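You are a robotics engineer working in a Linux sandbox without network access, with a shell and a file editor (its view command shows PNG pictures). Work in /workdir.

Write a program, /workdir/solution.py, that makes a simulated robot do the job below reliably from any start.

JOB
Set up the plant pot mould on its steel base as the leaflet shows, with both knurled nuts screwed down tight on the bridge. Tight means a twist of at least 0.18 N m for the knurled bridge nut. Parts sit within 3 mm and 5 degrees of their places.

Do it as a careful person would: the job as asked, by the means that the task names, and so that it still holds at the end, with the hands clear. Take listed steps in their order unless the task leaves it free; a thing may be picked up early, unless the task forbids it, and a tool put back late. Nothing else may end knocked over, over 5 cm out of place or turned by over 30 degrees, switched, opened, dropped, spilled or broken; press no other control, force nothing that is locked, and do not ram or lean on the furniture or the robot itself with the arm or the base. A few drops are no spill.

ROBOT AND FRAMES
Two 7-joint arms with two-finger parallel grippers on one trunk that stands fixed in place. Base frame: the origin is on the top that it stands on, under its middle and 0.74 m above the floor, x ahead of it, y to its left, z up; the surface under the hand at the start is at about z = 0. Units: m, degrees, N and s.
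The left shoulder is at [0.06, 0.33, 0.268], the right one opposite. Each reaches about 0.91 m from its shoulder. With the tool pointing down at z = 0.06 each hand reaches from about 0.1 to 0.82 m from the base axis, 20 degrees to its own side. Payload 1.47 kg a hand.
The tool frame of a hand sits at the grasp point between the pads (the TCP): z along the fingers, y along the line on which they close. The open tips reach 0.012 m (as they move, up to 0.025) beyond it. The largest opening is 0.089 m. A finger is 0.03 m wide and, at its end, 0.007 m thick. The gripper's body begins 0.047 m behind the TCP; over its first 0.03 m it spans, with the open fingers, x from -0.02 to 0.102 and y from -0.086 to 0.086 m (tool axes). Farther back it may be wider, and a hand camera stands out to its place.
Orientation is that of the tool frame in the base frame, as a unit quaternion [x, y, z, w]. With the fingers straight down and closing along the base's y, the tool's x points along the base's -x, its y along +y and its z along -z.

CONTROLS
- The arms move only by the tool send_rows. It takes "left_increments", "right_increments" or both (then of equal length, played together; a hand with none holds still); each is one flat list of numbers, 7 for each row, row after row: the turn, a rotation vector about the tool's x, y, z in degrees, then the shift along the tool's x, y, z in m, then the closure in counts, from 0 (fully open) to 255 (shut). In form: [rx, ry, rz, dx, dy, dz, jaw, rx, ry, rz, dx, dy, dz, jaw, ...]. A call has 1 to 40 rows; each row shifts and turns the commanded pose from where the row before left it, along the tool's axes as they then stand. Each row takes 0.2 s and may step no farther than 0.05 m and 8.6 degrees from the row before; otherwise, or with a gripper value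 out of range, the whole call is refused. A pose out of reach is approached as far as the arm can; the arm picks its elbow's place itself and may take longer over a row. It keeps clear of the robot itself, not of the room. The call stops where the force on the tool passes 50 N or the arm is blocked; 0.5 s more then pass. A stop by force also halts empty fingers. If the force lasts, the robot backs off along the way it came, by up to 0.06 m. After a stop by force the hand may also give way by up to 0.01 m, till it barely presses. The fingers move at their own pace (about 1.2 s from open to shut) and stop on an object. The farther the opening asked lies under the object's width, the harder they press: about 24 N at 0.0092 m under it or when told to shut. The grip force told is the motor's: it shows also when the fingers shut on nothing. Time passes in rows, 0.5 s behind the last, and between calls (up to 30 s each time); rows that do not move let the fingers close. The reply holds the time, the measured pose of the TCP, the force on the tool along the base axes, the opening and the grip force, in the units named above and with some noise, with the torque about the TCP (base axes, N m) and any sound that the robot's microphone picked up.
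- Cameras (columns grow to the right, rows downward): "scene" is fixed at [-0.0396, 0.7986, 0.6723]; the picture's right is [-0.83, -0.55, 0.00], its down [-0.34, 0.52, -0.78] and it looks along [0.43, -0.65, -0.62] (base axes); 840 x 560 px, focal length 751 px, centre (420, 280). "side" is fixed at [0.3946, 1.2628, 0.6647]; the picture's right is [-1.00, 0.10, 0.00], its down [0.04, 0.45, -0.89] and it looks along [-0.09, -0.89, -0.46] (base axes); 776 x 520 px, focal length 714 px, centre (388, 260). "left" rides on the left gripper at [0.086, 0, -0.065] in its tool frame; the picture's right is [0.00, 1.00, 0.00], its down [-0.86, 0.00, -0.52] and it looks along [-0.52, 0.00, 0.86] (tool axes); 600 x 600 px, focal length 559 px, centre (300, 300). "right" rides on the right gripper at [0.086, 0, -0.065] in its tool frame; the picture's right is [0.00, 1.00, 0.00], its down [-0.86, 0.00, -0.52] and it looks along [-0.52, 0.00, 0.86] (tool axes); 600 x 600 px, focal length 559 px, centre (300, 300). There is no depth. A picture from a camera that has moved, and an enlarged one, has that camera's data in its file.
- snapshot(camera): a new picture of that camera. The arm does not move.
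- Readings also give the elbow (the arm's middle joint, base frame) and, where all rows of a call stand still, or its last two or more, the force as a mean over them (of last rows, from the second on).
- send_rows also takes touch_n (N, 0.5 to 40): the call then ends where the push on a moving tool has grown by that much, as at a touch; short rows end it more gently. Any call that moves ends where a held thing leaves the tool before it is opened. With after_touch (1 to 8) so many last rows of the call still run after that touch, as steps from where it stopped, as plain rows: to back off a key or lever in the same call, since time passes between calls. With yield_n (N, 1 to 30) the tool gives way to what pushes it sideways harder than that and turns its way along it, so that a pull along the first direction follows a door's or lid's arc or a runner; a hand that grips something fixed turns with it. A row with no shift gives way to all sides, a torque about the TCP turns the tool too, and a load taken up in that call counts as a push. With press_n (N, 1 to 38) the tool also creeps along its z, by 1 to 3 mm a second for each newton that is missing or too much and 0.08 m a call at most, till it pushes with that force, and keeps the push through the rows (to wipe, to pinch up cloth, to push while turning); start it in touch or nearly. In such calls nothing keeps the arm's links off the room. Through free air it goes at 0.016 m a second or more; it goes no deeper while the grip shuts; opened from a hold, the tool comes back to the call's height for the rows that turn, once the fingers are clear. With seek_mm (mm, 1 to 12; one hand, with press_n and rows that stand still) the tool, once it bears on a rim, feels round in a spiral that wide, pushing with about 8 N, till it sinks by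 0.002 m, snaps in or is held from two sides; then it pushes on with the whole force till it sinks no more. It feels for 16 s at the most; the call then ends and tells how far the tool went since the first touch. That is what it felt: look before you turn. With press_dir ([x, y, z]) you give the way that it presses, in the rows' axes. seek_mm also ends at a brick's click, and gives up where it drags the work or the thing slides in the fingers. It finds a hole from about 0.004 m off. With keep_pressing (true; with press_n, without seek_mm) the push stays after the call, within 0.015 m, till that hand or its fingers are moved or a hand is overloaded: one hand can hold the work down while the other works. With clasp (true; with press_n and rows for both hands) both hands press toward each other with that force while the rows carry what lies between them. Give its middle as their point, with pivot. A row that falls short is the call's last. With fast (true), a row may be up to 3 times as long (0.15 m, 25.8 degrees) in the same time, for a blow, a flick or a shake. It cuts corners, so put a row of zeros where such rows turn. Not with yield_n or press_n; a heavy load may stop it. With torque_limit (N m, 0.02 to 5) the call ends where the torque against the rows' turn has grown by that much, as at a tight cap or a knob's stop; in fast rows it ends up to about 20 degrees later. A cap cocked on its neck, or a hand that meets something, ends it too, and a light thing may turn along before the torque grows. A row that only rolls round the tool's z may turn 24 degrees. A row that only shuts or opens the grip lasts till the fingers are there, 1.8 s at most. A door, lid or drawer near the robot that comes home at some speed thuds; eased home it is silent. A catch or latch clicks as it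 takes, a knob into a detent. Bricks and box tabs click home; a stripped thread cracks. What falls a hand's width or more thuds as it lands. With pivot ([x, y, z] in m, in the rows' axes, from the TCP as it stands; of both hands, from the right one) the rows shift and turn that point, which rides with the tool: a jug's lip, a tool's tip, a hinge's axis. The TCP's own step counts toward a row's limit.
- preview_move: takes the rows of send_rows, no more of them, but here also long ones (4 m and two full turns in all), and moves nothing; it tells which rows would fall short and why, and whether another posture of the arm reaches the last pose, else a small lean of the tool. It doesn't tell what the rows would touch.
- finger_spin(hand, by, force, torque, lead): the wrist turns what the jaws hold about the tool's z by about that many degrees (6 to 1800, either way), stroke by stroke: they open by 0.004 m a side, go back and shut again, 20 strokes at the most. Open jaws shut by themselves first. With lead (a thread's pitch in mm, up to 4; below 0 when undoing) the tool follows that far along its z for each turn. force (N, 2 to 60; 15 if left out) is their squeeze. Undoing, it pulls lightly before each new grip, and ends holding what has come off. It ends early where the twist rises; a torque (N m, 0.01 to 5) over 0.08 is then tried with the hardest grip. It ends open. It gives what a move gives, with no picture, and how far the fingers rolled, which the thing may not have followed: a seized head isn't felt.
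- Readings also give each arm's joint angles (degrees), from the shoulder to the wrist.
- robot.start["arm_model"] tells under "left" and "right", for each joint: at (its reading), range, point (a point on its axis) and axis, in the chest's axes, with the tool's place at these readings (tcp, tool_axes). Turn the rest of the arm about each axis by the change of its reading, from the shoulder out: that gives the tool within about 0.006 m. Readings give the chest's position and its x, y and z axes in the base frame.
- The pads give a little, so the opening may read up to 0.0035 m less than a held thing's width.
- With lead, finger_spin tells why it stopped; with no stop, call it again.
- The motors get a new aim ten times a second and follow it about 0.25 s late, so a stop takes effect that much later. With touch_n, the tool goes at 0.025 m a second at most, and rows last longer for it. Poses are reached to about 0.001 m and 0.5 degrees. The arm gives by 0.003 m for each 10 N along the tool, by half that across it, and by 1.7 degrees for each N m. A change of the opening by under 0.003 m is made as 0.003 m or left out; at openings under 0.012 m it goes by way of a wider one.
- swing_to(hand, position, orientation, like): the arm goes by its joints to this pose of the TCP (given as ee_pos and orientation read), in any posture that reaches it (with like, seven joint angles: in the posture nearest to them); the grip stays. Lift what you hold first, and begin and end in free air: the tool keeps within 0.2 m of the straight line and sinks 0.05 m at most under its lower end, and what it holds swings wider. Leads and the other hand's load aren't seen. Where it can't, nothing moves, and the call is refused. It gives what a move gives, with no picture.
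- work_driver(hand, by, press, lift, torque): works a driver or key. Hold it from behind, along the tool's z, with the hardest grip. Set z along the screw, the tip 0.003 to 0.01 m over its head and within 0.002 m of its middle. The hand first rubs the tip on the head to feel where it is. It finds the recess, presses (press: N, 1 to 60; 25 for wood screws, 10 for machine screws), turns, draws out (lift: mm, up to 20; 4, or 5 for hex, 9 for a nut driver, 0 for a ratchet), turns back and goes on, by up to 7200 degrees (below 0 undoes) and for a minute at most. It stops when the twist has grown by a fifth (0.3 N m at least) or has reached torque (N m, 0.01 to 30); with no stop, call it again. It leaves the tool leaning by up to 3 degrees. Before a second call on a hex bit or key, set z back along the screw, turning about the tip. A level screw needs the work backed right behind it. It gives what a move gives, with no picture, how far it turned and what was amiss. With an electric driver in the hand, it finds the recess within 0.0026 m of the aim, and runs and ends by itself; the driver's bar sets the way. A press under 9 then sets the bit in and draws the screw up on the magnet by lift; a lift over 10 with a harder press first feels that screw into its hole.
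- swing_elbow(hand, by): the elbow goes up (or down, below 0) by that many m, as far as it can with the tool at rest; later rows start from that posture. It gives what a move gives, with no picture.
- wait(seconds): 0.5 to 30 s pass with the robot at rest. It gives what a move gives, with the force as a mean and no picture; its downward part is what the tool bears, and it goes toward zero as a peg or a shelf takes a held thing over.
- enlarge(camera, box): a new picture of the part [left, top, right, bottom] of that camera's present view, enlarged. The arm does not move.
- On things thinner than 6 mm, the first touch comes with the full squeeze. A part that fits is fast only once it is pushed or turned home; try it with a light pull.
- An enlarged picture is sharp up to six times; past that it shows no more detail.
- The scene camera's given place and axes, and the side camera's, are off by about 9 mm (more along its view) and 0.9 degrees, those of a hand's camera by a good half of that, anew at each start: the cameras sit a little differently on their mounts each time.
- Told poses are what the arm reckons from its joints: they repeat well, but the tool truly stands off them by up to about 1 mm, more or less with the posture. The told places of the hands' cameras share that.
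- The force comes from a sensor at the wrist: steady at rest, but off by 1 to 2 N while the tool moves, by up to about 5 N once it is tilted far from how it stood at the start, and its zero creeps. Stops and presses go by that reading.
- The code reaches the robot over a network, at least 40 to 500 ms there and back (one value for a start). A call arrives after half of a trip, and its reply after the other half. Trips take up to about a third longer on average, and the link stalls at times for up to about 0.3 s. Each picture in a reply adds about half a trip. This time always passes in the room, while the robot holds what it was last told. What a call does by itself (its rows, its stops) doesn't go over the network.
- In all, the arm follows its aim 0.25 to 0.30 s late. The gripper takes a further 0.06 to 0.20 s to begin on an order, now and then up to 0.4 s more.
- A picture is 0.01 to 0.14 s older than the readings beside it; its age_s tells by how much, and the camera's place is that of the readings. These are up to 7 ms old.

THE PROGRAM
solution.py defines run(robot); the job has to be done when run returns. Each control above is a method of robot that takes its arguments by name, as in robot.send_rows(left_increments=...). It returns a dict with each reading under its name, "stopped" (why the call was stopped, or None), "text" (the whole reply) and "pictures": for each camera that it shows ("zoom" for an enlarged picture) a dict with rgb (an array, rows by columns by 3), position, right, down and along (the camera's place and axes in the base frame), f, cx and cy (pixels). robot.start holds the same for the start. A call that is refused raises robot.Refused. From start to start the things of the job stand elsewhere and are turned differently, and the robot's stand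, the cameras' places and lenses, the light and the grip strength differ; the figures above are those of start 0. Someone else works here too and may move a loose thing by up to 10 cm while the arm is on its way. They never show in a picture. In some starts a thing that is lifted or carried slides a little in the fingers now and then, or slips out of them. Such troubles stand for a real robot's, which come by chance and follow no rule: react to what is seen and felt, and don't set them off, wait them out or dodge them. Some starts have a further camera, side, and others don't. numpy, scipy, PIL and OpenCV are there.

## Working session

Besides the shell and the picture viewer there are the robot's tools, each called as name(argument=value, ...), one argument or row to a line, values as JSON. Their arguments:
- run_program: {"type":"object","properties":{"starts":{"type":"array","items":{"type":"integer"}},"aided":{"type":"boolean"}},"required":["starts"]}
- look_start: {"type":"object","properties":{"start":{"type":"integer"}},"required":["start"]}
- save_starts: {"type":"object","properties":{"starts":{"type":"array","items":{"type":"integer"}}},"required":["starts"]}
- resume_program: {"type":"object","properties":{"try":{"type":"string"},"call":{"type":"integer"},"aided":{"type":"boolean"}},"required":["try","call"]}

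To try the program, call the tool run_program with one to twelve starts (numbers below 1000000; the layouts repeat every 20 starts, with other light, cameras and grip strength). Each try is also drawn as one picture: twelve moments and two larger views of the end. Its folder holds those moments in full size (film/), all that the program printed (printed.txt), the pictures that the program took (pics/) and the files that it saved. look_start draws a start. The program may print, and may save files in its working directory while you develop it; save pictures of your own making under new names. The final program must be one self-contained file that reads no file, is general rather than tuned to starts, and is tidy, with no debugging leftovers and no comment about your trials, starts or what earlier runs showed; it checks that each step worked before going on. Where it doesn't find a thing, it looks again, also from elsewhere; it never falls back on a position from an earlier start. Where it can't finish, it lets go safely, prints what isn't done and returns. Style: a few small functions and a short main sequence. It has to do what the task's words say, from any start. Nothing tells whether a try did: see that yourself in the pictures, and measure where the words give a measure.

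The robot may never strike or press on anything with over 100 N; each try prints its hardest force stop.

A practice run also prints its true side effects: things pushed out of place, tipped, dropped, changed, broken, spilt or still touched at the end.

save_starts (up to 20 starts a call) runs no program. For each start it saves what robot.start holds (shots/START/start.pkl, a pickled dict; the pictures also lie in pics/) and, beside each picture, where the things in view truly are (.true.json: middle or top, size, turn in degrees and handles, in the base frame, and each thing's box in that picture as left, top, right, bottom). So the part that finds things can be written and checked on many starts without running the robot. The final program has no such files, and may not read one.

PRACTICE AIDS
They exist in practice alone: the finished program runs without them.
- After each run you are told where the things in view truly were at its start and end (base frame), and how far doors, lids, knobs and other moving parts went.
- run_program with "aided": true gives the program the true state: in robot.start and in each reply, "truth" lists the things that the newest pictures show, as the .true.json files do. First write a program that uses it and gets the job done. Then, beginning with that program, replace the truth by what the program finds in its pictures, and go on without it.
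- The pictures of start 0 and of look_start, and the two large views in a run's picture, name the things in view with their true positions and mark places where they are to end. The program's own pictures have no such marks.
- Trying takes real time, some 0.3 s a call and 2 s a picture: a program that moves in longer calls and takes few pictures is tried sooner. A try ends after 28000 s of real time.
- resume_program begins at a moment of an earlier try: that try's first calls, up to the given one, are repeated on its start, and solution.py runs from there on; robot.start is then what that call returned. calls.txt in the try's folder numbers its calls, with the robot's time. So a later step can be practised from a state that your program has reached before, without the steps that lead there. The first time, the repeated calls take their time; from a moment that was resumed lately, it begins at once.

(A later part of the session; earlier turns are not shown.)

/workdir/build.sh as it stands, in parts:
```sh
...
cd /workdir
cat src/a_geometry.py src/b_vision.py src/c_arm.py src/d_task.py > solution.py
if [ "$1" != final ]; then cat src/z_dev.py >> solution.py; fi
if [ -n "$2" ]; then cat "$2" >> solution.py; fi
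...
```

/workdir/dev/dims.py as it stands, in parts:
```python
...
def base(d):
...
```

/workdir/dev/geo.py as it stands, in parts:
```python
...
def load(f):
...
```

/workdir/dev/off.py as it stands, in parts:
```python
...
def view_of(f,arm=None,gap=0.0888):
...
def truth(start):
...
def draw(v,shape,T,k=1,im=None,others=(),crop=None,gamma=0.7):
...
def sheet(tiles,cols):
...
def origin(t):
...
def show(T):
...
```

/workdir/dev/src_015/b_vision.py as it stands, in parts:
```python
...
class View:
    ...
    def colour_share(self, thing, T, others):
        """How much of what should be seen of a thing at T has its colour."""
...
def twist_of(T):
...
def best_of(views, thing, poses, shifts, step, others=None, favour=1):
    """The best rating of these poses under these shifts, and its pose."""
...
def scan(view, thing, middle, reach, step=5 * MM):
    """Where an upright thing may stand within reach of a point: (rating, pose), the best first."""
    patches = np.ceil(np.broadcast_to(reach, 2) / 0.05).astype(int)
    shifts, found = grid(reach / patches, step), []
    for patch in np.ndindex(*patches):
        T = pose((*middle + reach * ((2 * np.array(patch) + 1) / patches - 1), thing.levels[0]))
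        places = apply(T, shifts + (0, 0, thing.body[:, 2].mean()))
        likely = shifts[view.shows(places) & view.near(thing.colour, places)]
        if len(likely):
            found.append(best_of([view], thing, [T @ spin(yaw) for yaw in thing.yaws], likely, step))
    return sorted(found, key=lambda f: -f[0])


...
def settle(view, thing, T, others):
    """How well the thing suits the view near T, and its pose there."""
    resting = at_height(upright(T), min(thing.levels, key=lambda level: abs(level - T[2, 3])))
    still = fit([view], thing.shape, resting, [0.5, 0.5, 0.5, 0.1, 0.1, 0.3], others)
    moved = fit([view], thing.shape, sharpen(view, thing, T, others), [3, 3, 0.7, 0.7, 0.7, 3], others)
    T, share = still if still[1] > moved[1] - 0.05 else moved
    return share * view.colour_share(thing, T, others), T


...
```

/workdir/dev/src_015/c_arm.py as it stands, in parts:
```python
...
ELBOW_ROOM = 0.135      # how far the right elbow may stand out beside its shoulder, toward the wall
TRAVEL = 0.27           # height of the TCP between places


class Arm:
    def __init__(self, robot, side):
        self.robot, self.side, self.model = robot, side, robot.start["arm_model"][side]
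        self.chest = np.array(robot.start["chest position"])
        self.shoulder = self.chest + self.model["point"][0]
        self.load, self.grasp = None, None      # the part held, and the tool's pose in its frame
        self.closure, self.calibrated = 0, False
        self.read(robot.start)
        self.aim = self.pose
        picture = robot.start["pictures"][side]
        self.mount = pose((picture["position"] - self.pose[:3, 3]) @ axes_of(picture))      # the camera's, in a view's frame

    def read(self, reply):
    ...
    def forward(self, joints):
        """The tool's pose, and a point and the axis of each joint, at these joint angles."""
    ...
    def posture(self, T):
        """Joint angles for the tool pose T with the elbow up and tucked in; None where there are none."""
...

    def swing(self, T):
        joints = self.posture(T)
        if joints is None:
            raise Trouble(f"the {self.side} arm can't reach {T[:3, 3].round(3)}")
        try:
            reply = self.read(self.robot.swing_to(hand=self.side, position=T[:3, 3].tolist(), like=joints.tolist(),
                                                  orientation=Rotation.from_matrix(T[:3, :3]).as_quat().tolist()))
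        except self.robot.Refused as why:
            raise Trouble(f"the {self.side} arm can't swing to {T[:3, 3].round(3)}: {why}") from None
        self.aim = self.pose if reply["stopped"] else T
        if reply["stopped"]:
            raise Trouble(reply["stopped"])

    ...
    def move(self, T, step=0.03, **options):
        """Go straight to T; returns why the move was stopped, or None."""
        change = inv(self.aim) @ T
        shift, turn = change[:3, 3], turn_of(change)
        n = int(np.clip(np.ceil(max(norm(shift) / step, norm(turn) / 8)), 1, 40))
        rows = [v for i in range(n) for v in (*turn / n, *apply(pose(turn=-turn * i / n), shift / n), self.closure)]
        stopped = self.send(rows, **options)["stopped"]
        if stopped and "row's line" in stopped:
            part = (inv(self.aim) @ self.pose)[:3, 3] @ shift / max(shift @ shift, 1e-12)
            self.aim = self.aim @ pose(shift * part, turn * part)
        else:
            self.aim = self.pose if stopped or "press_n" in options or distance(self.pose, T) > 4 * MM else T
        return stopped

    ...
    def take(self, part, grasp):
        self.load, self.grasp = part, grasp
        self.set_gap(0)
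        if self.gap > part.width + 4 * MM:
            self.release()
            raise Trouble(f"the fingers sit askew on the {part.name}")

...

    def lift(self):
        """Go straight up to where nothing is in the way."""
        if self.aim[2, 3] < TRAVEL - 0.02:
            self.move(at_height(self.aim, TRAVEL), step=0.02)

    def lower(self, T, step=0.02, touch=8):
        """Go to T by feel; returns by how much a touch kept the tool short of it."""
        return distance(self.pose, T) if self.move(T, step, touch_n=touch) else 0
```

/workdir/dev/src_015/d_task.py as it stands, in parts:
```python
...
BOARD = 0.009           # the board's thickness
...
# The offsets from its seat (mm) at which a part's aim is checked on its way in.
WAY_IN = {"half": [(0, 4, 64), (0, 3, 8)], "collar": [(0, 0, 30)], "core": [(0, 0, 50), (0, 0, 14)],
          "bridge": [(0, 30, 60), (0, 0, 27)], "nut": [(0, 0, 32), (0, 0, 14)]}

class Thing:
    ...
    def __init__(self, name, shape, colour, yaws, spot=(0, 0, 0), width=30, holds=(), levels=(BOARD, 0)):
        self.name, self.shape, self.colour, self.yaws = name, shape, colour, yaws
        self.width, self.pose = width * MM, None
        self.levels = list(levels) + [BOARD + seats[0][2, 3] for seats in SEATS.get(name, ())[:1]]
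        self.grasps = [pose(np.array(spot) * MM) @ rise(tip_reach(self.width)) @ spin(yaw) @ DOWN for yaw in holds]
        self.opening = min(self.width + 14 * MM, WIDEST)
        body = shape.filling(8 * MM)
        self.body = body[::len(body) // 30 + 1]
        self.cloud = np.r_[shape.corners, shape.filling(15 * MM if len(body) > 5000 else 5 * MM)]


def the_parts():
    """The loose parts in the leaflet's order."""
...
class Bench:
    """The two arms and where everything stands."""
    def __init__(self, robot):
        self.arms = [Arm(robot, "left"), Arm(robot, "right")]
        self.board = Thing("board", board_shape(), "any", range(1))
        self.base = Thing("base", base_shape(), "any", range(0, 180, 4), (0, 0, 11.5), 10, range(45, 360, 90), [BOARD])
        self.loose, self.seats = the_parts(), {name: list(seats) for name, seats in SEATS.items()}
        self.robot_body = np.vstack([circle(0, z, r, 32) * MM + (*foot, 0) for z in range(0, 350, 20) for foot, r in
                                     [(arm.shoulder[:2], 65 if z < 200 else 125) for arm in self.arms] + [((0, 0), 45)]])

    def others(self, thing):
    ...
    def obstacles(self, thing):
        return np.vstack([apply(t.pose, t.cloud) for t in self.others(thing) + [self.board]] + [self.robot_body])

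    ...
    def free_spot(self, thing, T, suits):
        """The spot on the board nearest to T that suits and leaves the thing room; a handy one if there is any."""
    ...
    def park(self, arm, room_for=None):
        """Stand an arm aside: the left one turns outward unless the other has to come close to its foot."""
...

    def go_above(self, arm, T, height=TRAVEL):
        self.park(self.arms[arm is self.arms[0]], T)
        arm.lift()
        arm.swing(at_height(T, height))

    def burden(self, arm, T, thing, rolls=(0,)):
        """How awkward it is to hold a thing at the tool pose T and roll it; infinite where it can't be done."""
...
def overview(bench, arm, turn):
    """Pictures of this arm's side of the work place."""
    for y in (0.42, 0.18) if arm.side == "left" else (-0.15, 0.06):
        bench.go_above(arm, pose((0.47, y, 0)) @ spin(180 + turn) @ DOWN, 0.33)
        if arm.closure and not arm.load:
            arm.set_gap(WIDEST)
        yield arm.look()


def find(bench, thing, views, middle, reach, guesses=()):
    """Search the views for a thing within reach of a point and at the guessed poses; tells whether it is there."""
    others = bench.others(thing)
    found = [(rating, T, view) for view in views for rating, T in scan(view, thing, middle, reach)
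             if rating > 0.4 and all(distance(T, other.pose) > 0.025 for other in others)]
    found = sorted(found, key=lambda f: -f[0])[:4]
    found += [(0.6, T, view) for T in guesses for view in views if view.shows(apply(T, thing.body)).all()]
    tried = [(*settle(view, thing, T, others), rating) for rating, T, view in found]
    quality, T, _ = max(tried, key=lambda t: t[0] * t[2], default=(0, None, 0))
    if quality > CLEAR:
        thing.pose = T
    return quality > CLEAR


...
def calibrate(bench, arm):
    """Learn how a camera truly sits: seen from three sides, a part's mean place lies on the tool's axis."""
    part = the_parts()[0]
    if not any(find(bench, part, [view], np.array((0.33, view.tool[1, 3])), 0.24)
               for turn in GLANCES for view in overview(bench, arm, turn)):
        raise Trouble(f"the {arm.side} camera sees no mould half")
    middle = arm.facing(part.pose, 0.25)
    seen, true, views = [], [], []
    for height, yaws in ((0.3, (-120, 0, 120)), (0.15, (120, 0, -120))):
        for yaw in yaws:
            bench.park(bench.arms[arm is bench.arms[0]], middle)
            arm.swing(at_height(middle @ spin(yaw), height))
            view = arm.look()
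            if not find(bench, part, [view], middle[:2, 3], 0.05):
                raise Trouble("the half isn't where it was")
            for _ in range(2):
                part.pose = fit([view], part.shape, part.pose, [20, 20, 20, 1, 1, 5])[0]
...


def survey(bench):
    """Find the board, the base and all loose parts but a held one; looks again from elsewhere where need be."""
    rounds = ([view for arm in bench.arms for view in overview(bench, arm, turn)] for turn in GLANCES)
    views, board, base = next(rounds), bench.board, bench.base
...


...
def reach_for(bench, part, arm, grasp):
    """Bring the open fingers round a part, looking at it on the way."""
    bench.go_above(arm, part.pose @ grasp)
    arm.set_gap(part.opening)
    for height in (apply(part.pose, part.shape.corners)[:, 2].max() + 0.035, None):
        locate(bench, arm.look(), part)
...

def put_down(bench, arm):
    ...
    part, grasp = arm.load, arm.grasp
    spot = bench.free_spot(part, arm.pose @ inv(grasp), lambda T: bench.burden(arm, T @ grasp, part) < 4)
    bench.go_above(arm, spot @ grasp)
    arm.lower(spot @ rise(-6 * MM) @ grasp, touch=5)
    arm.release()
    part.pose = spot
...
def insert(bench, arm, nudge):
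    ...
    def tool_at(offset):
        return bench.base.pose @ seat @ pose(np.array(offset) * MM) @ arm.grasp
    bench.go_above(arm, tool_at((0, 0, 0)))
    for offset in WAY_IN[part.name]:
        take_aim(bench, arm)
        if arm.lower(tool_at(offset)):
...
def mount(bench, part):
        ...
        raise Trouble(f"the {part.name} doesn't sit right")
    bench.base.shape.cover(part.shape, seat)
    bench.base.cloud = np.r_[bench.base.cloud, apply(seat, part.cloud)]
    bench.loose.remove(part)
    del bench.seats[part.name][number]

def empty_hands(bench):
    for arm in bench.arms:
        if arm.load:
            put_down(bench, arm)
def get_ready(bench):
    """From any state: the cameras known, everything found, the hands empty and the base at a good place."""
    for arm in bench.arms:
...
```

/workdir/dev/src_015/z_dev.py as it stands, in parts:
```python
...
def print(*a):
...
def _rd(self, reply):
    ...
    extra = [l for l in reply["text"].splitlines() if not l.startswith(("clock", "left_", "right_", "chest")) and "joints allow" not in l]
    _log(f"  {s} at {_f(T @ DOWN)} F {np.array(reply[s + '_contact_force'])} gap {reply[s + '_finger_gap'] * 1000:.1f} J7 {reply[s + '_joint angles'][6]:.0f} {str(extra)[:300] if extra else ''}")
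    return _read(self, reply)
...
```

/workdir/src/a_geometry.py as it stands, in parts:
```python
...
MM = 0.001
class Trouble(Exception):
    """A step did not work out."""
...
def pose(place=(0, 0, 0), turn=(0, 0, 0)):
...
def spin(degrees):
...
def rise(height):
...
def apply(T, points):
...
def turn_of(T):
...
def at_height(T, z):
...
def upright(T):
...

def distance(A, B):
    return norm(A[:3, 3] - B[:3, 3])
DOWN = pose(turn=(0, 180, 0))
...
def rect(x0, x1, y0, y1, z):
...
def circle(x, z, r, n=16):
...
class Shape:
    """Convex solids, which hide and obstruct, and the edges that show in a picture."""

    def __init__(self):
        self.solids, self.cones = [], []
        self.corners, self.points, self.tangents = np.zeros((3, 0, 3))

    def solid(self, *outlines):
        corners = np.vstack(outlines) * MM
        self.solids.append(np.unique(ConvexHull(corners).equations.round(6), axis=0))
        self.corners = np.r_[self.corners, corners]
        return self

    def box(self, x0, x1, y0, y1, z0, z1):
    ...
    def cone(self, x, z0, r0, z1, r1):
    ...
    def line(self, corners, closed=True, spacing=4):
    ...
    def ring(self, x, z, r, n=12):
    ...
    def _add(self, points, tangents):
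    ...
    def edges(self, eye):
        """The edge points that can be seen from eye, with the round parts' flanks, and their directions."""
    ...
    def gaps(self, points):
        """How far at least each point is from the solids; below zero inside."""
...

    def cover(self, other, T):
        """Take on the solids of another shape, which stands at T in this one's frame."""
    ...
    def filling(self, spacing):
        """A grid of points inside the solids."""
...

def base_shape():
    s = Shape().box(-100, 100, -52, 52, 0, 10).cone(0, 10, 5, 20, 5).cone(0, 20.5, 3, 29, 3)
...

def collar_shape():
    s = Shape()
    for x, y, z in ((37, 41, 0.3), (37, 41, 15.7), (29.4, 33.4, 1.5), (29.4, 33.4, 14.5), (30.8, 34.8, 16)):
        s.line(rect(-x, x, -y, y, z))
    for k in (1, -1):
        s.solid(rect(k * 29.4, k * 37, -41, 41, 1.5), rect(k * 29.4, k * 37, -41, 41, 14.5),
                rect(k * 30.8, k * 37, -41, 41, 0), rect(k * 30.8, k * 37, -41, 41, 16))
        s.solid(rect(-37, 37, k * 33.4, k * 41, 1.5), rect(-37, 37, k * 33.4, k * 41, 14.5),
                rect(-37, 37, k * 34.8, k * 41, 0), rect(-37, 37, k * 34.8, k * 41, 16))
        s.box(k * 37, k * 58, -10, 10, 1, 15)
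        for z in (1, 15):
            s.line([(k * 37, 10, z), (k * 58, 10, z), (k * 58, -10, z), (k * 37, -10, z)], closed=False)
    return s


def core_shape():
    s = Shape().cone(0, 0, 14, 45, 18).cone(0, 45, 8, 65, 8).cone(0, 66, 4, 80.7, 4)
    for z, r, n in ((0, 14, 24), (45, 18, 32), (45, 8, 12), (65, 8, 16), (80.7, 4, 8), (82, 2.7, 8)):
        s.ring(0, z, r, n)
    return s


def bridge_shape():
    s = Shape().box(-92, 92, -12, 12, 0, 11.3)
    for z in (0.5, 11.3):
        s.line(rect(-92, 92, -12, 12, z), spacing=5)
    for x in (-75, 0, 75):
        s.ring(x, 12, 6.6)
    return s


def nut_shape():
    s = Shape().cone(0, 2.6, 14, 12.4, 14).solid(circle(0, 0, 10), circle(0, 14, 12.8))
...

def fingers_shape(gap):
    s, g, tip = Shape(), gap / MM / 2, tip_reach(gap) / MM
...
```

View /workdir/dev/a.png

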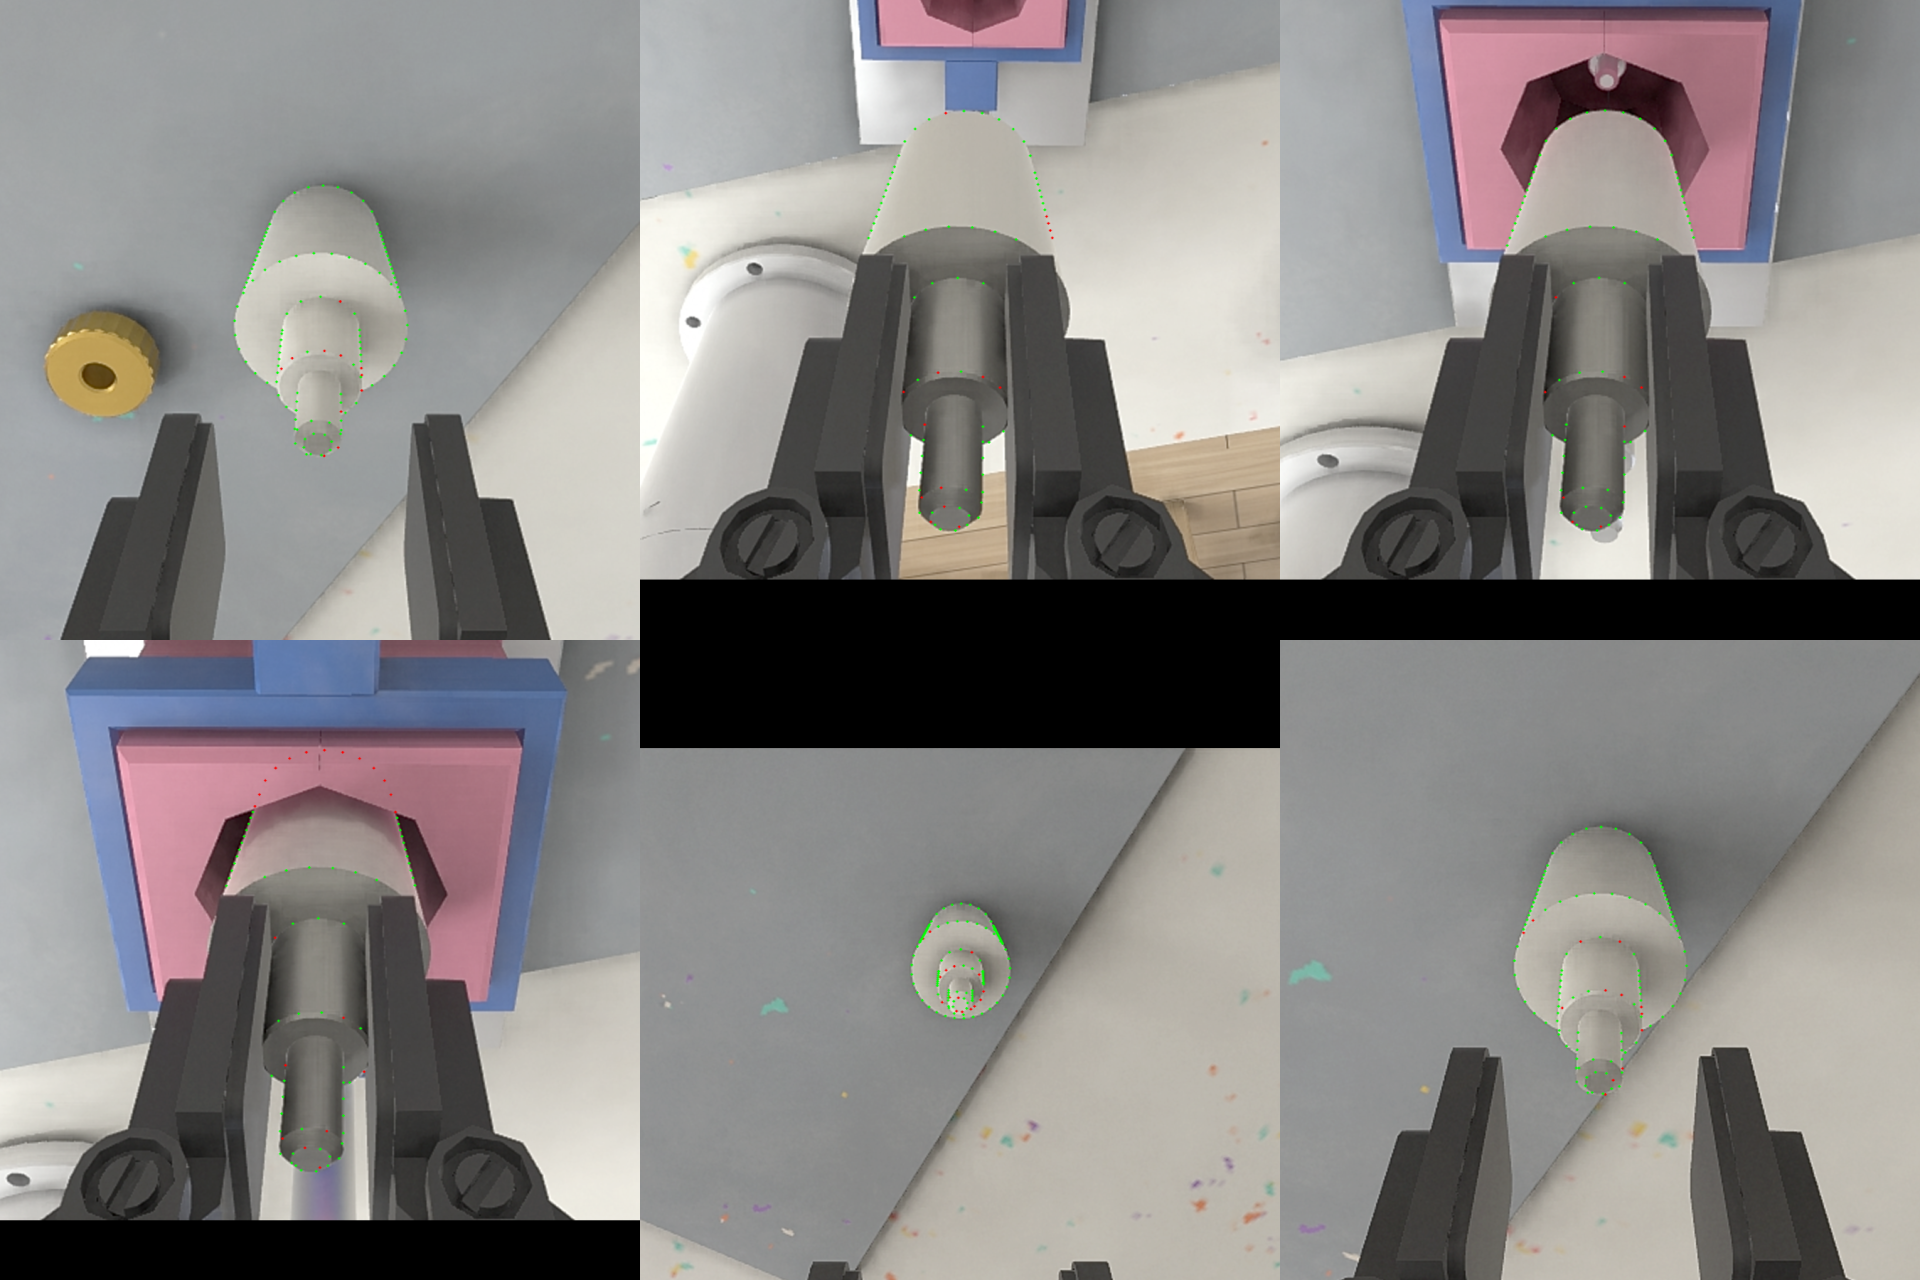

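```bash
cd /workdir && python3 - <<'EOF'
import re
def sub(s,a,b,n=1):
    assert s.count(a)>=1,(a,s.count(a)); return s.replace(a,b)
s=open('src/a_geometry.py').read()
s=sub(s,'''def distance(A, B):''','''def blend(A, B, part):
    """The pose that part of the way from A to B."""
    change = inv(A) @ B
    return A @ pose(change[:3, 3] * part, turn_of(change) * part)


def distance(A, B):''')
s=sub(s,'''    """Convex solids, which hide and obstruct, and the edges that show in a picture."""''','''    """Convex solids, which hide and obstruct, a cloud of points that fills them, and the edges that show."""''')
s=sub(s,"self.corners, self.points, self.tangents = np.zeros((3, 0, 3))","self.cloud, self.points, self.tangents = np.zeros((3, 0, 3))")
s=sub(s,'''        self.solids.append(np.unique(ConvexHull(corners).equations.round(6), axis=0))
        self.corners = np.r_[self.corners, corners]
''','''        planes = np.unique(ConvexHull(corners).equations.round(6), axis=0)
        ticks = [np.linspace(a + MM, b - MM, min(round((b - a) / 0.005) + 2, 25))
                 for a, b in zip(corners.min(0), corners.max(0))]
        points = np.reshape(np.meshgrid(*ticks), (3, -1)).T
        self.cloud = np.r_[self.cloud, corners, points[(points @ planes[:, :3].T + planes[:, 3]).max(1) < 0]]
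        self.solids.append(planes)
''')
a=s.index("    def cover("); b=s.index("def base_shape")
s=s[:a]+'''    def join(self, other, T):
        """Take on another shape, which stands at T in this one's frame, with some of its edges."""
        self.solids += [planes @ inv(T) for planes in other.solids]
        self.cloud = np.r_[self.cloud, apply(T, other.cloud)]
        self._add(apply(T, other.points[::3]) / MM, other.tangents[::3] @ T[:3, :3].T)


'''+s[b:]
a=s.index("def collar_shape"); b=s.index("def nut_shape")
s=s[:a]+'''def collar_shape():
    s = Shape()
    for z, chamfer in ((1, 0), (15, 16)):
        for x, y, height in ((37, 41, z), (29.4, 33.5, z), (30.5, 34.7, chamfer)):
            s.line(rect(-x, x, -y, y, height))
    for k in (1, -1):
        s.solid(*(rect(k * 29.4, k * 37, -41, 41, z) for z in (1, 15)), *(rect(k * 30.5, k * 36, -40, 40, z) for z in (0, 16)))
        s.solid(*(rect(-37, 37, k * 33.5, k * 41, z) for z in (1, 15)), *(rect(-36, 36, k * 34.7, k * 40, z) for z in (0, 16)))
        s.box(k * 37, k * 58, -10, 10, 1, 15)
        for z in (1, 15):
            s.line([(k * 37, 10, z), (k * 58, 10, z), (k * 58, -10, z), (k * 37, -10, z)], closed=False)
    return s


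def core_shape():
    s = Shape().cone(0, 1, 14.1, 45.8, 18).cone(0, 45.8, 8, 65.4, 8).cone(0, 65.7, 4, 80.5, 4)
    for z, r, n in ((1, 14.1, 24), (45.8, 18, 32), (45.8, 8, 12), (65.4, 8, 16), (80.5, 4, 8), (82, 2.5, 8)):
        s.ring(0, z, r, n)
    return s


def bridge_shape():
    s = Shape().solid(*(rect(-92 + c, 92 - c, c - 12, 12 - c, z) for z, c in ((0, 1), (1, 0), (11, 0), (12, 1))))
    for z, face in ((1, 0), (11, 12)):
        s.line(rect(-92, 92, -12, 12, z), spacing=5)
        for x in (-75, 0, 75):
            s.ring(x, face, 6.6)
    return s


'''+s[b:]
s=sub(s,"def fingers_shape(gap):","def fingers_shape(gap):")
open('src/a_geometry.py','w').write(s)

s=open('src/b_vision.py').read()
s=sub(s,"""            found.append(best_of([view], thing, [T @ spin(yaw) for yaw in thing.yaws], likely, step))
    return sorted(found, key=lambda f: -f[0])
""","""            found += [best_of([view], thing, [T @ spin(yaw)], likely, step) for yaw in thing.yaws]
    return found


def leading(found, count):
    \"\"\"The best few of (rating, pose, ...), no two of them much the same.\"\"\"
    kept = []
    for option in sorted(found, key=lambda option: -option[0]):
        if len(kept) < count and all(distance(option[1], k[1]) > 0.01 or norm(option[1] - k[1]) > 0.6
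                                     or option[2:] != k[2:] for k in kept):
            kept.append(option)
    return kept
""")
s=sub(s,'''within reach of a point: (rating, pose), the best first."""''','''within reach of a point, as (rating, pose)."""''')
s=sub(s,"resting = at_height(upright(T), min(","resting = at_height(T, min(")
s=sub(s,"[0.5, 0.5, 0.5, 0.1, 0.1, 0.3], others)","[0.5, 0.5, 0.5, 0.3, 0.3, 0.3], others)")
open('src/b_vision.py','w').write(s)

s=open('src/c_arm.py').read()
s=sub(s,"TRAVEL = 0.27           # height of the TCP between places\n","TRAVEL = 0.27           # height of an empty hand between places\nCARRY = 0.145           # height of a carried part's underside: just over the base's studs\n")
s=sub(s,'''            self.aim = self.aim @ pose(shift * part, turn * part)
''','''            self.aim = blend(self.aim, T, part)
''')
a=s.index("    def lift(self)"); b=s.index("    def lower(self")
s=s[:a]+'''    def clear(self, T):
        """The tool's pose above T at which nothing is in the way."""
        if self.load:
            return rise(CARRY - apply(T @ inv(self.grasp), self.load.shape.cloud)[:, 2].min()) @ T
        return at_height(T, TRAVEL)

    def lift(self):
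        if self.aim[2, 3] < self.clear(self.aim)[2, 3] - 0.005:
            self.move(self.clear(self.aim), step=0.02)

    def carry(self, T):
        """Take the load to T at an even height and pace, turning the way that the wrist can."""
        middle = self.forward((self.joints + self.joints_for(T)) / 2)[0]
        for goal in (self.clear(middle), T) if norm(self.aim - T) > 0.1 else (T,):
            if self.move(goal, step=0.02):
                raise Trouble(f"the {self.side} arm was stopped on its way")

'''+s[b:]
s=sub(s,'''    def swing(self, T):
        joints = self.posture(T)
        if joints is None:
            raise Trouble(f"the {self.side} arm can't reach {T[:3, 3].round(3)}")
        try:''','''    def joints_for(self, T):
        joints = self.posture(T)
        if joints is None:
            raise Trouble(f"the {self.side} arm can't reach {T[:3, 3].round(3)}")
        return joints

    def swing(self, T):
        joints = self.joints_for(T)
        try:''')
open('src/c_arm.py','w').write(s)

s=open('src/d_task.py').read()
s=sub(s,'''WAY_IN = {"half": [(0, 4, 64), (0, 3, 8)], "collar": [(0, 0, 30)], "core": [(0, 0, 50), (0, 0, 14)],
          "bridge": [(0, 30, 60), (0, 0, 27)], "nut": [(0, 0, 32), (0, 0, 14)]}''','''WAY_IN = {"half": [(0, 4, 126), (0, 4, 64), (0, 3, 8)], "collar": [(0, 0, 92), (0, 0, 30)],
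          "core": [(0, 0, 114), (0, 0, 50), (0, 0, 14)], "bridge": [(0, 35, 48), (0, 0, 27)],
          "nut": [(0, 0, 36), (0, 0, 14)]}''')
s=sub(s,'''        body = shape.filling(8 * MM)
        self.body = body[::len(body) // 30 + 1]
        self.cloud = np.r_[shape.corners, shape.filling(15 * MM if len(body) > 5000 else 5 * MM)]
''','''        self.body = np.random.default_rng(0).permutation(shape.cloud[shape.gaps(shape.cloud) < -0.9 * MM])[:30]
''')
s=sub(s,'''        self.robot_body = np.vstack([circle(0, z, r, 32) * MM + (*foot, 0) for z in range(0, 350, 20) for foot, r in
                                     [(arm.shoulder[:2], 65 if z < 200 else 125) for arm in self.arms] + [((0, 0), 45)]])
''','''        columns = [((0, 0), 45, 0)] + [(arm.shoulder[:2], 65, 0) for arm in self.arms]
        columns += [(arm.shoulder[:2] - (0, 0.07 * np.sign(arm.shoulder[1])), 50, 210) for arm in self.arms]
        self.robot_body = np.vstack([circle(0, z, r, 32) * MM + (*foot, 0)
                                     for foot, r, low in columns for z in range(low, 350, 20)])
''')
s=sub(s,"apply(t.pose, t.cloud)","apply(t.pose, t.shape.cloud)")
s=sub(s,'''    def go_above(self, arm, T, height=TRAVEL):
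        self.park(self.arms[arm is self.arms[0]], T)
        arm.lift()
        arm.swing(at_height(T, height))
''','''    def go_to(self, arm, T):
        """Bring a hand to a pose that is clear of everything, with the other arm out of its way."""
        self.park(self.arms[arm is self.arms[0]], T)
        arm.lift()
        (arm.carry if arm.load else arm.swing)(T)
''')
s=sub(s,"bench.go_above(arm, pose((0.47, y, 0)) @ spin(180 + turn) @ DOWN, 0.33)","bench.go_to(arm, pose((0.47, y, 0.33)) @ spin(180 + turn) @ DOWN)")
s=sub(s,"    found = sorted(found, key=lambda f: -f[0])[:4]\n","    found = leading(found, 6)\n")
s=sub(s,'''    part = the_parts()[0]
''','''    part = the_parts()[0]
    part.levels = [BOARD + z * MM for z in (0, -5, 5, -10, 10, -15, 15)]      # its distance is not known yet
''')
s=sub(s,'''    bench.go_above(arm, part.pose @ grasp)
''','''    bench.go_to(arm, arm.clear(part.pose @ grasp))
''')
s=sub(s,"apply(part.pose, part.shape.corners)","apply(part.pose, part.shape.cloud)")
s=sub(s,'''    spot = bench.free_spot(part, arm.pose @ inv(grasp), lambda T: bench.burden(arm, T @ grasp, part) < 4)
    bench.go_above(arm, spot @ grasp)
    arm.lower(spot @ rise(-6 * MM) @ grasp, touch=5)
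''','''    spot = bench.free_spot(part, arm.taken_at, lambda T: bench.burden(arm, T @ grasp, part) < 4)
    bench.go_to(arm, arm.clear(spot @ grasp))
    if arm.lower(spot @ rise(-6 * MM) @ grasp, touch=5) > 12 * MM:
        survey(bench)
        raise Trouble(f"something is in the way of putting the {part.name} down")
''')
s=sub(s,'''    bench.go_above(arm, tool_at((0, 0, 0)))
    for offset in WAY_IN[part.name]:
''','''    bench.go_to(arm, tool_at(WAY_IN[part.name][0]))
    for offset in WAY_IN[part.name][1:]:
''')
s=sub(s,'''    bench.base.shape.cover(part.shape, seat)
    bench.base.cloud = np.r_[bench.base.cloud, apply(seat, part.cloud)]
''','''    bench.base.shape.join(part.shape, seat)
''')
s=sub(s,'''    survey(bench)
    empty_hands(bench)
    if len''','''    empty_hands(bench)
    survey(bench)
    if len''')
s=sub(s,"the cameras known, everything found, the hands empty and the base","the cameras known, the hands empty, everything found and the base")
open('src/d_task.py','w').write(s)
s=open('src/c_arm.py').read()
s=sub(s,"        self.load, self.grasp = part, grasp\n","        self.load, self.grasp, self.taken_at = part, grasp, part.pose\n")
s=sub(s,"        self.load, self.grasp = None, None      # the part held, and the tool's pose in its frame\n","        self.load = self.grasp = self.taken_at = None      # the part held, the tool's pose in it, where it was\n")
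open('src/c_arm.py','w').write(s)
s=open('src/z_dev.py').read()
s=sub(s,"J7 {reply[s + '_joint angles'][6]:.0f} ","J {np.round(reply[s + '_joint angles']).astype(int).tolist()} ")
open('src/z_dev.py','w').write(s)
EOF
./build.sh; cat dev/t6.py; grep -E "view|find|SAY" runs/015_start4/log.txt | head -24 | cut -c1-150
```

```text
1117 solution.py
from off import *
import off
def main(s):
    fs=sorted(glob.glob(f'/workdir/runs/007_start{s}/pics/0[01][1-9]*_*.png'))
    views=[view_of(f) for f in fs]
    st=pickle.load(open(f'/workdir/shots/{s}/start.pkl','rb'))
    class R: start=st
    b=Bench(R); ts=truth(s)
    off.overview=lambda bench,arm,turn: views if (arm.side=='left' and turn==0) else []
    log=[]; old=off.__dict__.setdefault('_s',off.settle)
    def settle(v,th,T,o):
        r=old(v,th,T,o); log.append((th,r)); return r
    off.settle=settle
    t0=time.time()
    try: survey(b)
    except Trouble as e: print(e)
    out=[]
    for th in [b.base]+b.loose:
        if th.pose is None: continue
        good=[r[0] for t,r in log if t is th and distance(r[1],th.pose)<0.015]
        tr=[origin(t) for t in ts if th.name in t['name'].split()[-1]]
        bad=[r[0] for t,r in log if t is th and min(distance(r[1],T) for T in tr)>0.02]
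        out.append(f"{th.name} {max(good):.2f}/{max(bad,default=0):.2f} e{min(distance(th.pose,T) for T in tr)*1000:.0f} z{th.pose[2,3]*1000:.0f}")
    print(s,len(views),f'{time.time()-t0:.0f}s',' | '.join(out),flush=True)
from multiprocessing import Pool
Pool(2).map(main,range(12),1)
[9s 13r] view 1 left tool [470.3 420.2 330.1] yaw 180.0 tilt [-0.   -0.11] gap 89.0
[9s 14r] #  find half [266.3 301.5   8.7] yaw -70.0 tilt [-0.01  0.  ]
[14s 22r] view 2 left tool [307.3 295.9 300.4] yaw -67.8 tilt [0.06 0.1 ] gap 89.0
[14s 22r] #  find half [264.3 299.6   8.9] yaw -69.8 tilt [-0.    0.31]
[20s 30r] view 3 left tool [307.2 295.7 300.1] yaw 172.2 tilt [0.12 0.11] gap 89.0
[20s 30r] #  find half [261.4 297.3   8.9] yaw -69.8 tilt [-0.04  0.22]
[25s 39r] view 4 left tool [307.4 295.6 299.7] yaw 52.4 tilt [-0.21 -0.1 ] gap 89.0
[25s 40r] #  find half [261.8 303.6   0.1] yaw -69.5 tilt [-0.39  0.12]
[29s 45r] view 5 left tool [307.8 295.8 150. ] yaw 52.3 tilt [-0.21 -0.1 ] gap 89.0
[29s 46r] #  find half [262.3 305.2   0.2] yaw -69.7 tilt [-0.36  0.23]
[34s 55r] view 6 left tool [307.7 295.7 149.5] yaw 172.1 tilt [ 0.11 -0.01] gap 89.0
[34s 55r] #  find half [256.8 298.   -0.1] yaw -69.8 tilt [ 0.08 -0.08]
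[40s 64r] view 7 left tool [307.9 295.4 149.5] yaw -68.0 tilt [-0. -0.] gap 89.0
[40s 64r] #  find half [299.6 309.6   0. ] yaw 110.1 tilt [0.36 0.2 ]
[40s 64r] ## SAY Looking again: the left camera's pictures disagree.
[48s 75r] view 8 left tool [469.8 420.1 330.4] yaw -179.7 tilt [-0.23 -0.  ] gap 89.0
[48s 76r] #  find half [266.3 301.6   9. ] yaw -70.1 tilt [ 0.03 -0.25]
[53s 84r] view 9 left tool [307.7 295.5 300.1] yaw -67.7 tilt [ 0.1  -0.06] gap 89.0
[53s 85r] #  find half [264.5 299.5   8.9] yaw -69.8 tilt [0.04 0.29]
[59s 93r] view 10 left tool [307.8 295.9 299.9] yaw 172.3 tilt [0. 0.] gap 89.0
[59s 93r] #  find half [261.5 297.5   8.9] yaw -69.6 tilt [-0.    0.24]
[64s 101r] view 11 left tool [307.7 295.8 299.6] yaw 52.3 tilt [-0.15  0.05] gap 89.0
[64s 102r] #  find half [261.8 303.7   0.1] yaw -69.5 tilt [-0.34  0.18]
[68s 107r] view 12 left tool [307.8 295.9 150. ] yaw 52.3 tilt [-0.26  0.  ] gap 89.0
```

```bash
cd /workdir && cat > dev/t11.py <<'EOF'
from off import *
import off,re
def main(job):
    r,first=job
    st=pickle.load(open(f'/workdir/shots/0/start.pkl','rb'))
    class R: start=st
    b=Bench(R); d=pickle.load(open(f'/workdir/runs/{r}/v{first:03d}.pkl','rb'))
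    arm=b.arms[d['side']=='right']; arm.mount=m=d['mount']; n=[first-1]
    def look():
        n[0]+=1; return view_of(f'/workdir/runs/{r}/v{n[0]:03d}.pkl',arm)
    arm.look=look; arm.swing=lambda T:None; arm.lift=lambda:None; b.park=lambda *a:None; arm.set_gap=lambda g:None
    log=[]; old=off.__dict__.setdefault('_s',off.settle)
    def settle(v,th,T,o):
        q=old(v,th,T,o); log.append((n[0],round(q[0],2),round(turn_of(upright(q[1]))[2]))); return q
    off.settle=settle; t0=time.time()
    try: calibrate(b,arm); res=(twist_of(inv(m)@arm.mount)*K).round(2)
    except Trouble as e: res=e
    best={k:max(l[1:] for l in log if l[0]==k) for k in sorted({l[0] for l in log})}
    bad=max([l[1] for l in log if abs((l[2]-best[l[0]][1]+180)%360-180)>20],default=0)
    print(r,first,d['side'],res,[float(v[0]) for v in best.values()],'bad',bad,f'{time.time()-t0:.0f}s',flush=True)
from multiprocessing import Pool
Pool(2).map(main,[('015_start4',1),('015_start4',8),('015_start16',1),('015_start16',8),('015_start16',15),('015_start9',1),('015_start18',1),('015_start18',8)],1)
EOF
cd dev && python3 t11.py; python3 t6.py
```

```text
015_start4 8 left [-3.57 -2.17 -9.74 -0.79  0.23  0.14] [0.38, 0.71, 0.51, 0.48, 0.54, 0.88, 0.85] bad 0.55 6s
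015_start4 1 left [-3.72 -1.92 -9.79 -0.7   0.23  0.14] [0.44, 0.67, 0.52, 0.49, 0.75, 0.87, 0.84] bad 0.55 6s
015_start16 1 left [-2.45 -3.01 -0.59  0.8  -0.27 -0.16] [0.49, 0.76, 0.77, 0.66, 0.49, 0.7, 0.82] bad 0.56 6s
015_start16 8 left [-2.82 -3.14 -0.46  0.78 -0.21 -0.13] [0.47, 0.8, 0.77, 0.67, 0.63, 0.7, 0.82] bad 0.58 6s
015_start16 15 right [ 4.91  1.13 -6.85  0.23  0.36  0.22] [0.65, 0.39, 0.52, 0.55, 0.78, 0.76, 0.84] bad 0.31 6s
015_start9 1 left [ 4.28 -2.32 -0.88  0.41  0.01  0.  ] [0.67, 0.78, 0.8, 0.73, 0.74, 0.83, 0.85] bad 0.55 8s
015_start18 1 left [-2.85 -5.95 -1.51  0.09 -0.   -0.  ] [0.76, 0.84, 0.84, 0.72, 0.77, 0.79, 0.87] bad 0.62 8s
015_start18 8 right [-5.51 -1.33 -7.66 -0.08 -0.36 -0.21] [0.38, 0.54, 0.57, 0.5, 0.79, 0.75, 0.91] bad 0.3 7s
1 4 32s base 0.64/0.00 e9 z9 | half 0.95/0.27 e4 z9 | half 0.79/0.35 e7 z9 | collar 0.71/0.00 e12 z0 | core 0.68/0.16 e7 z9 | bridge 0.53/0.00 e8 z19 | nut 0.75/0.00 e7 z9 | nut 0.70/0.00 e6 z9
0 4 32s base 0.69/0.16 e3 z9 | half 0.75/0.29 e4 z9 | half 0.74/0.29 e3 z9 | collar 0.48/0.00 e5 z9 | core 0.68/0.24 e2 z9 | bridge 0.55/0.03 e4 z19 | nut 0.65/0.00 e3 z9 | nut 0.70/0.00 e2 z9
2 4 30s base 0.62/0.00 e12 z9 | half 0.76/0.24 e8 z9 | half 0.59/0.29 e5 z9 | collar 0.47/0.00 e9 z9 | core 0.56/0.22 e6 z9 | bridge 0.67/0.11 e11 z9 | nut 0.55/0.00 e5 z9 | nut 0.52/0.00 e4 z9
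3 4 30s base 0.77/0.18 e7 z9 | half 0.92/0.27 e9 z9 | half 0.84/0.27 e4 z9 | collar 0.67/0.00 e8 z9 | core 0.84/0.15 e3 z9 | bridge 0.49/0.09 e8 z19 | nut 0.78/0.00 e3 z9 | nut 0.63/0.00 e3 z9
the core can't be seen
5 4 20s base 0.76/0.11 e6 z8 | half 0.96/0.19 e6 z9 | half 0.89/0.19 e18 z9 | collar 0.62/0.00 e5 z8
4 4 27s base 0.45/0.09 e2 z9 | half 0.57/0.26 e6 z9 | half 0.53/0.32 e6 z9 | collar 0.63/0.00 e9 z-0 | core 0.59/0.00 e5 z9 | bridge 0.69/0.00 e10 z9 | nut 0.62/0.00 e5 z9 | nut 0.60/0.00 e7 z9
6 4 30s base 0.59/0.00 e4 z9 | half 0.86/0.30 e5 z8 | half 0.63/0.33 e4 z9 | collar 0.68/0.00 e4 z9 | core 0.68/0.00 e3 z9 | bridge 0.67/0.00 e5 z19 | nut 0.50/0.00 e4 z9 | nut 0.49/0.00 e3 z9
7 4 30s base 0.60/0.00 e3 z9 | half 0.70/0.29 e5 z9 | half 0.74/0.34 e11 z19 | collar 0.71/0.00 e9 z0 | core 0.51/0.26 e6 z9 | bridge 0.64/0.00 e1 z19 | nut 0.64/0.00 e2 z9 | nut 0.40/0.00 e5 z9
8 4 32s base 0.79/0.13 e10 z9 | half 0.87/0.29 e8 z8 | half 0.72/0.31 e9 z9 | collar 0.55/0.00 e7 z9 | core 0.82/0.00 e8 z9 | bridge 0.62/0.08 e8 z19 | nut 0.76/0.00 e8 z9 | nut 0.70/0.00 e9 z9
9 4 30s base 0.79/0.17 e9 z9 | half 0.82/0.24 e8 z9 | half 0.78/0.28 e9 z0 | collar 0.69/0.00 e7 z9 | core 0.58/0.21 e4 z9 | bridge 0.78/0.43 e10 z9 | nut 0.76/0.00 e7 z9 | nut 0.42/0.00 e2 z9
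10 4 30s base 0.72/0.00 e8 z9 | half 0.89/0.18 e6 z9 | half 0.50/0.24 e4 z9 | collar 0.65/0.00 e7 z9 | core 0.56/0.12 e8 z9 | bridge 0.74/0.12 e6 z19 | nut 0.57/0.00 e8 z9 | nut 0.53/0.00 e9 z9
11 4 31s base 0.69/0.17 e10 z9 | half 0.93/0.24 e11 z9 | half 0.80/0.31 e8 z9 | collar 0.59/0.00 e9 z9 | core 0.75/0.23 e7 z9 | bridge 0.65/0.18 e10 z19 | nut 0.70/0.00 e7 z9 | nut 0.57/0.00 e7 z9
```

```bash
cd /workdir && cat > dev/t12.py <<'EOF'
from off import *
s=5
fs=sorted(glob.glob(f'/workdir/runs/007_start{s}/pics/0[01][1-9]*_*.png'))
views=[view_of(f) for f in fs]
core=the_parts()[3]; T=[origin(t) for t in truth(s) if t['name']=='pot core'][0]; print(show(T)); tiles=[]
for v in views:
    f=leading([(r,U,v) for r,U in scan(v,core,T[:2,3],0.05)],2)
    for r,U,_ in f:
        q,W=settle(v,core,U,[]); print(round(r,2),show(U),round(q,2),show(W),v.colour_share(core,W,[]))
        tiles.append(draw(v,core.shape,W,3,crop=400))
print(core.body*1000)
sheet(tiles,3)
EOF
cd dev; python3 t12.py | head -20
```

```text
[ 343. -223.    9.] yaw 28.0 tilt [0. 0.]
0.55 [ 333. -238.    9.] yaw 0.0 tilt [0. 0.] 0.65 [ 337.7 -235.9    8.9] yaw -0.0 tilt [-0.24  0.17] 1
[[  0.     8.5   14.84]
 [ 12.75   4.25  27.68]
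 [  4.25  -8.5   40.52]
 [ -4.25  -4.25   6.28]
 [ -4.25   0.    44.8 ]
 [  0.     3.5   60.88]
 [  7.     0.    46.8 ]
 [  0.    12.75  27.68]
 [  0.    12.75  23.4 ]
 [  8.5   -8.5   14.84]
 [  0.     0.    40.52]
 [ 12.75  -4.25   6.28]
 [ -4.25 -12.75  40.52]
 [  0.    -8.5   19.12]
 [ -4.25   0.     2.  ]
 [  0.     7.    64.4 ]
 [ -8.5   -4.25  44.8 ]
 [  0.     0.    27.68]
```

View /workdir/dev/a.png

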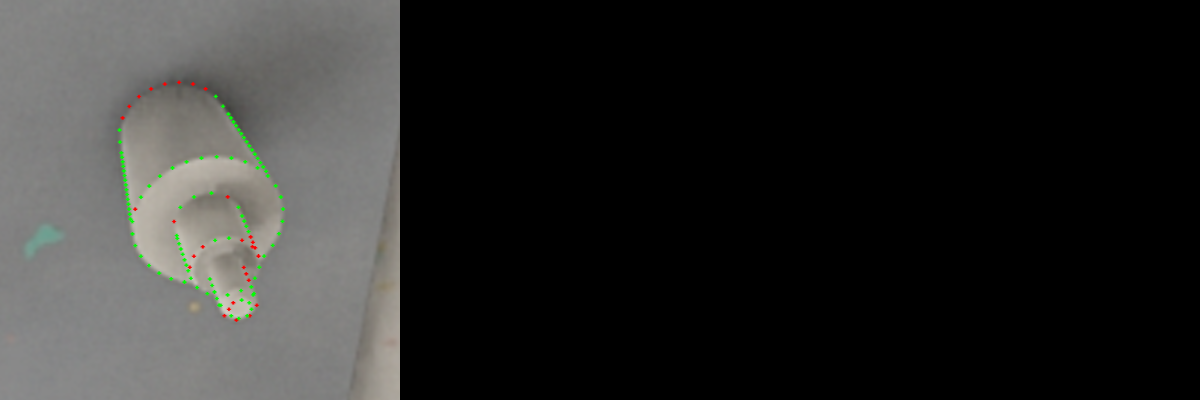

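```bash
cd /workdir && cat > dev/t12.py <<'EOF'
from off import *
def main(s):
    fs=sorted(glob.glob(f'/workdir/runs/007_start{s}/pics/0[01][1-9]*_*.png'))
    views=[view_of(f) for f in fs]
    core=the_parts()[3]; T=[origin(t) for t in truth(s) if t['name']=='pot core'][0]
    f=leading([(r,U,v) for v in views for r,U in scan(v,core,np.array([.34,.1]),np.array([.19,.42]))],12)
    print(s,' '.join(f"{r:.2f}{'*' if distance(T,U)<0.025 else ''}" for r,U,v in f), [tuple((U[:2,3]*1000).round()) for r,U,v in f[:7]] if s==5 else '')
from multiprocessing import Pool
Pool(2).map(main,range(12),1)
EOF
cd dev; python3 t12.py | sed 's/np.float64//g'
```

```text
1 0.60* 0.45 0.43 0.36 0.34 0.33 0.32 0.32 0.32 0.32 0.32 0.30 
3 0.64* 0.41 0.38 0.36 0.36 0.34 0.33 0.32 0.32 0.32 0.31 0.31 
5 0.60* 0.38 0.36 0.36 0.35 0.35 0.33 0.33 0.32 0.32 0.31 0.31 [((335.0), (-235.0)), ((225.0), (148.0)), ((225.0), (55.0)), ((165.0), (255.0)), ((150.0), (388.0)), ((275.0), (227.0)), ((250.0), (242.0))]
6 0.72* 0.36 0.35 0.35 0.34 0.33 0.33 0.32 0.32 0.32 0.32 0.32 
8 0.60* 0.48* 0.39 0.38 0.35 0.35 0.35 0.34 0.34 0.34 0.33 0.33 
10 0.61* 0.50* 0.43 0.37 0.37 0.36 0.34 0.34 0.34 0.34 0.33 0.33 
0 0.57* 0.53 0.43 0.42 0.41 0.40 0.39 0.38 0.37 0.37 0.37 0.36 
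2 0.63* 0.48* 0.39 0.37 0.37 0.33 0.33 0.32 0.32 0.32 0.32 0.31 
4 0.64* 0.43 0.40 0.36 0.33 0.33 0.32 0.32 0.31 0.31 0.30 0.29 
7 0.66* 0.40 0.36 0.35 0.34 0.33 0.33 0.32 0.31 0.31 0.31 0.31 
9 0.60* 0.46 0.44 0.43 0.43 0.38 0.38 0.38 0.37 0.37 0.36 0.36 
11 0.51* 0.43 0.42* 0.40 0.38 0.38 0.37 0.37 0.36 0.36 0.35 0.35 
```

```bash
cd /workdir && cat > dev/t12.py <<'EOF'
from off import *
import off
s=5
fs=sorted(glob.glob(f'/workdir/runs/007_start{s}/pics/0[01][1-9]*_*.png'))
views=[view_of(f) for f in fs]
class R: start=pickle.load(open(f'/workdir/shots/{s}/start.pkl','rb'))
b=Bench(R)
off.overview=lambda bench,arm,turn: views if (arm.side=='left' and turn==0) else []
old=off.settle
def settle(v,th,T,o):
    r=old(v,th,T,o); 
    if th.name=='core': print(views.index(v),show(T),round(r[0],2),show(r[1]))
    return r
off.settle=settle
try: survey(b)
except Trouble as e: print(e)
print(show(b.board.pose),[(t['name'],t['centre']) for t in truth(5)]); print([show(t.pose) for t in b.others(None)])
EOF
cd dev; python3 t12.py | sed 's/np.float64//g'
```

```text
the core can't be seen
[341.8 252.3   9. ] yaw -1.7 tilt [ 0.01 -0.  ] [('steel mould base', [0.217, 0.148, 0.063]), ('silicone mould half', [0.279, 0.306, 0.037]), ('silicone mould half', [0.279, -0.074, 0.037]), ('clamping collar', [0.409, 0.421, 0.017]), ('pot core', [0.343, -0.223, 0.05]), ('core bridge', [0.429, 0.116, 0.025]), ('knurled bridge nut', [0.345, -0.019, 0.016]), ('knurled bridge nut', [0.46, -0.113, 0.016]), ('pot mould work board', [0.339, 0.116, 0.01]), ('pot mould leaflet', [0.626, 0.094, 0.133])]
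['[221.5 152.6   8.4] yaw 79.5 tilt [ 0.41 -0.24]', '[267.1 303.4   8.5] yaw -70.1 tilt [0.17 0.22]', '[255.3 283.    8.9] yaw -69.7 tilt [0.21 0.32]', '[413.1 424.4   8.4] yaw 100.2 tilt [-0.05 -0.53]']
```

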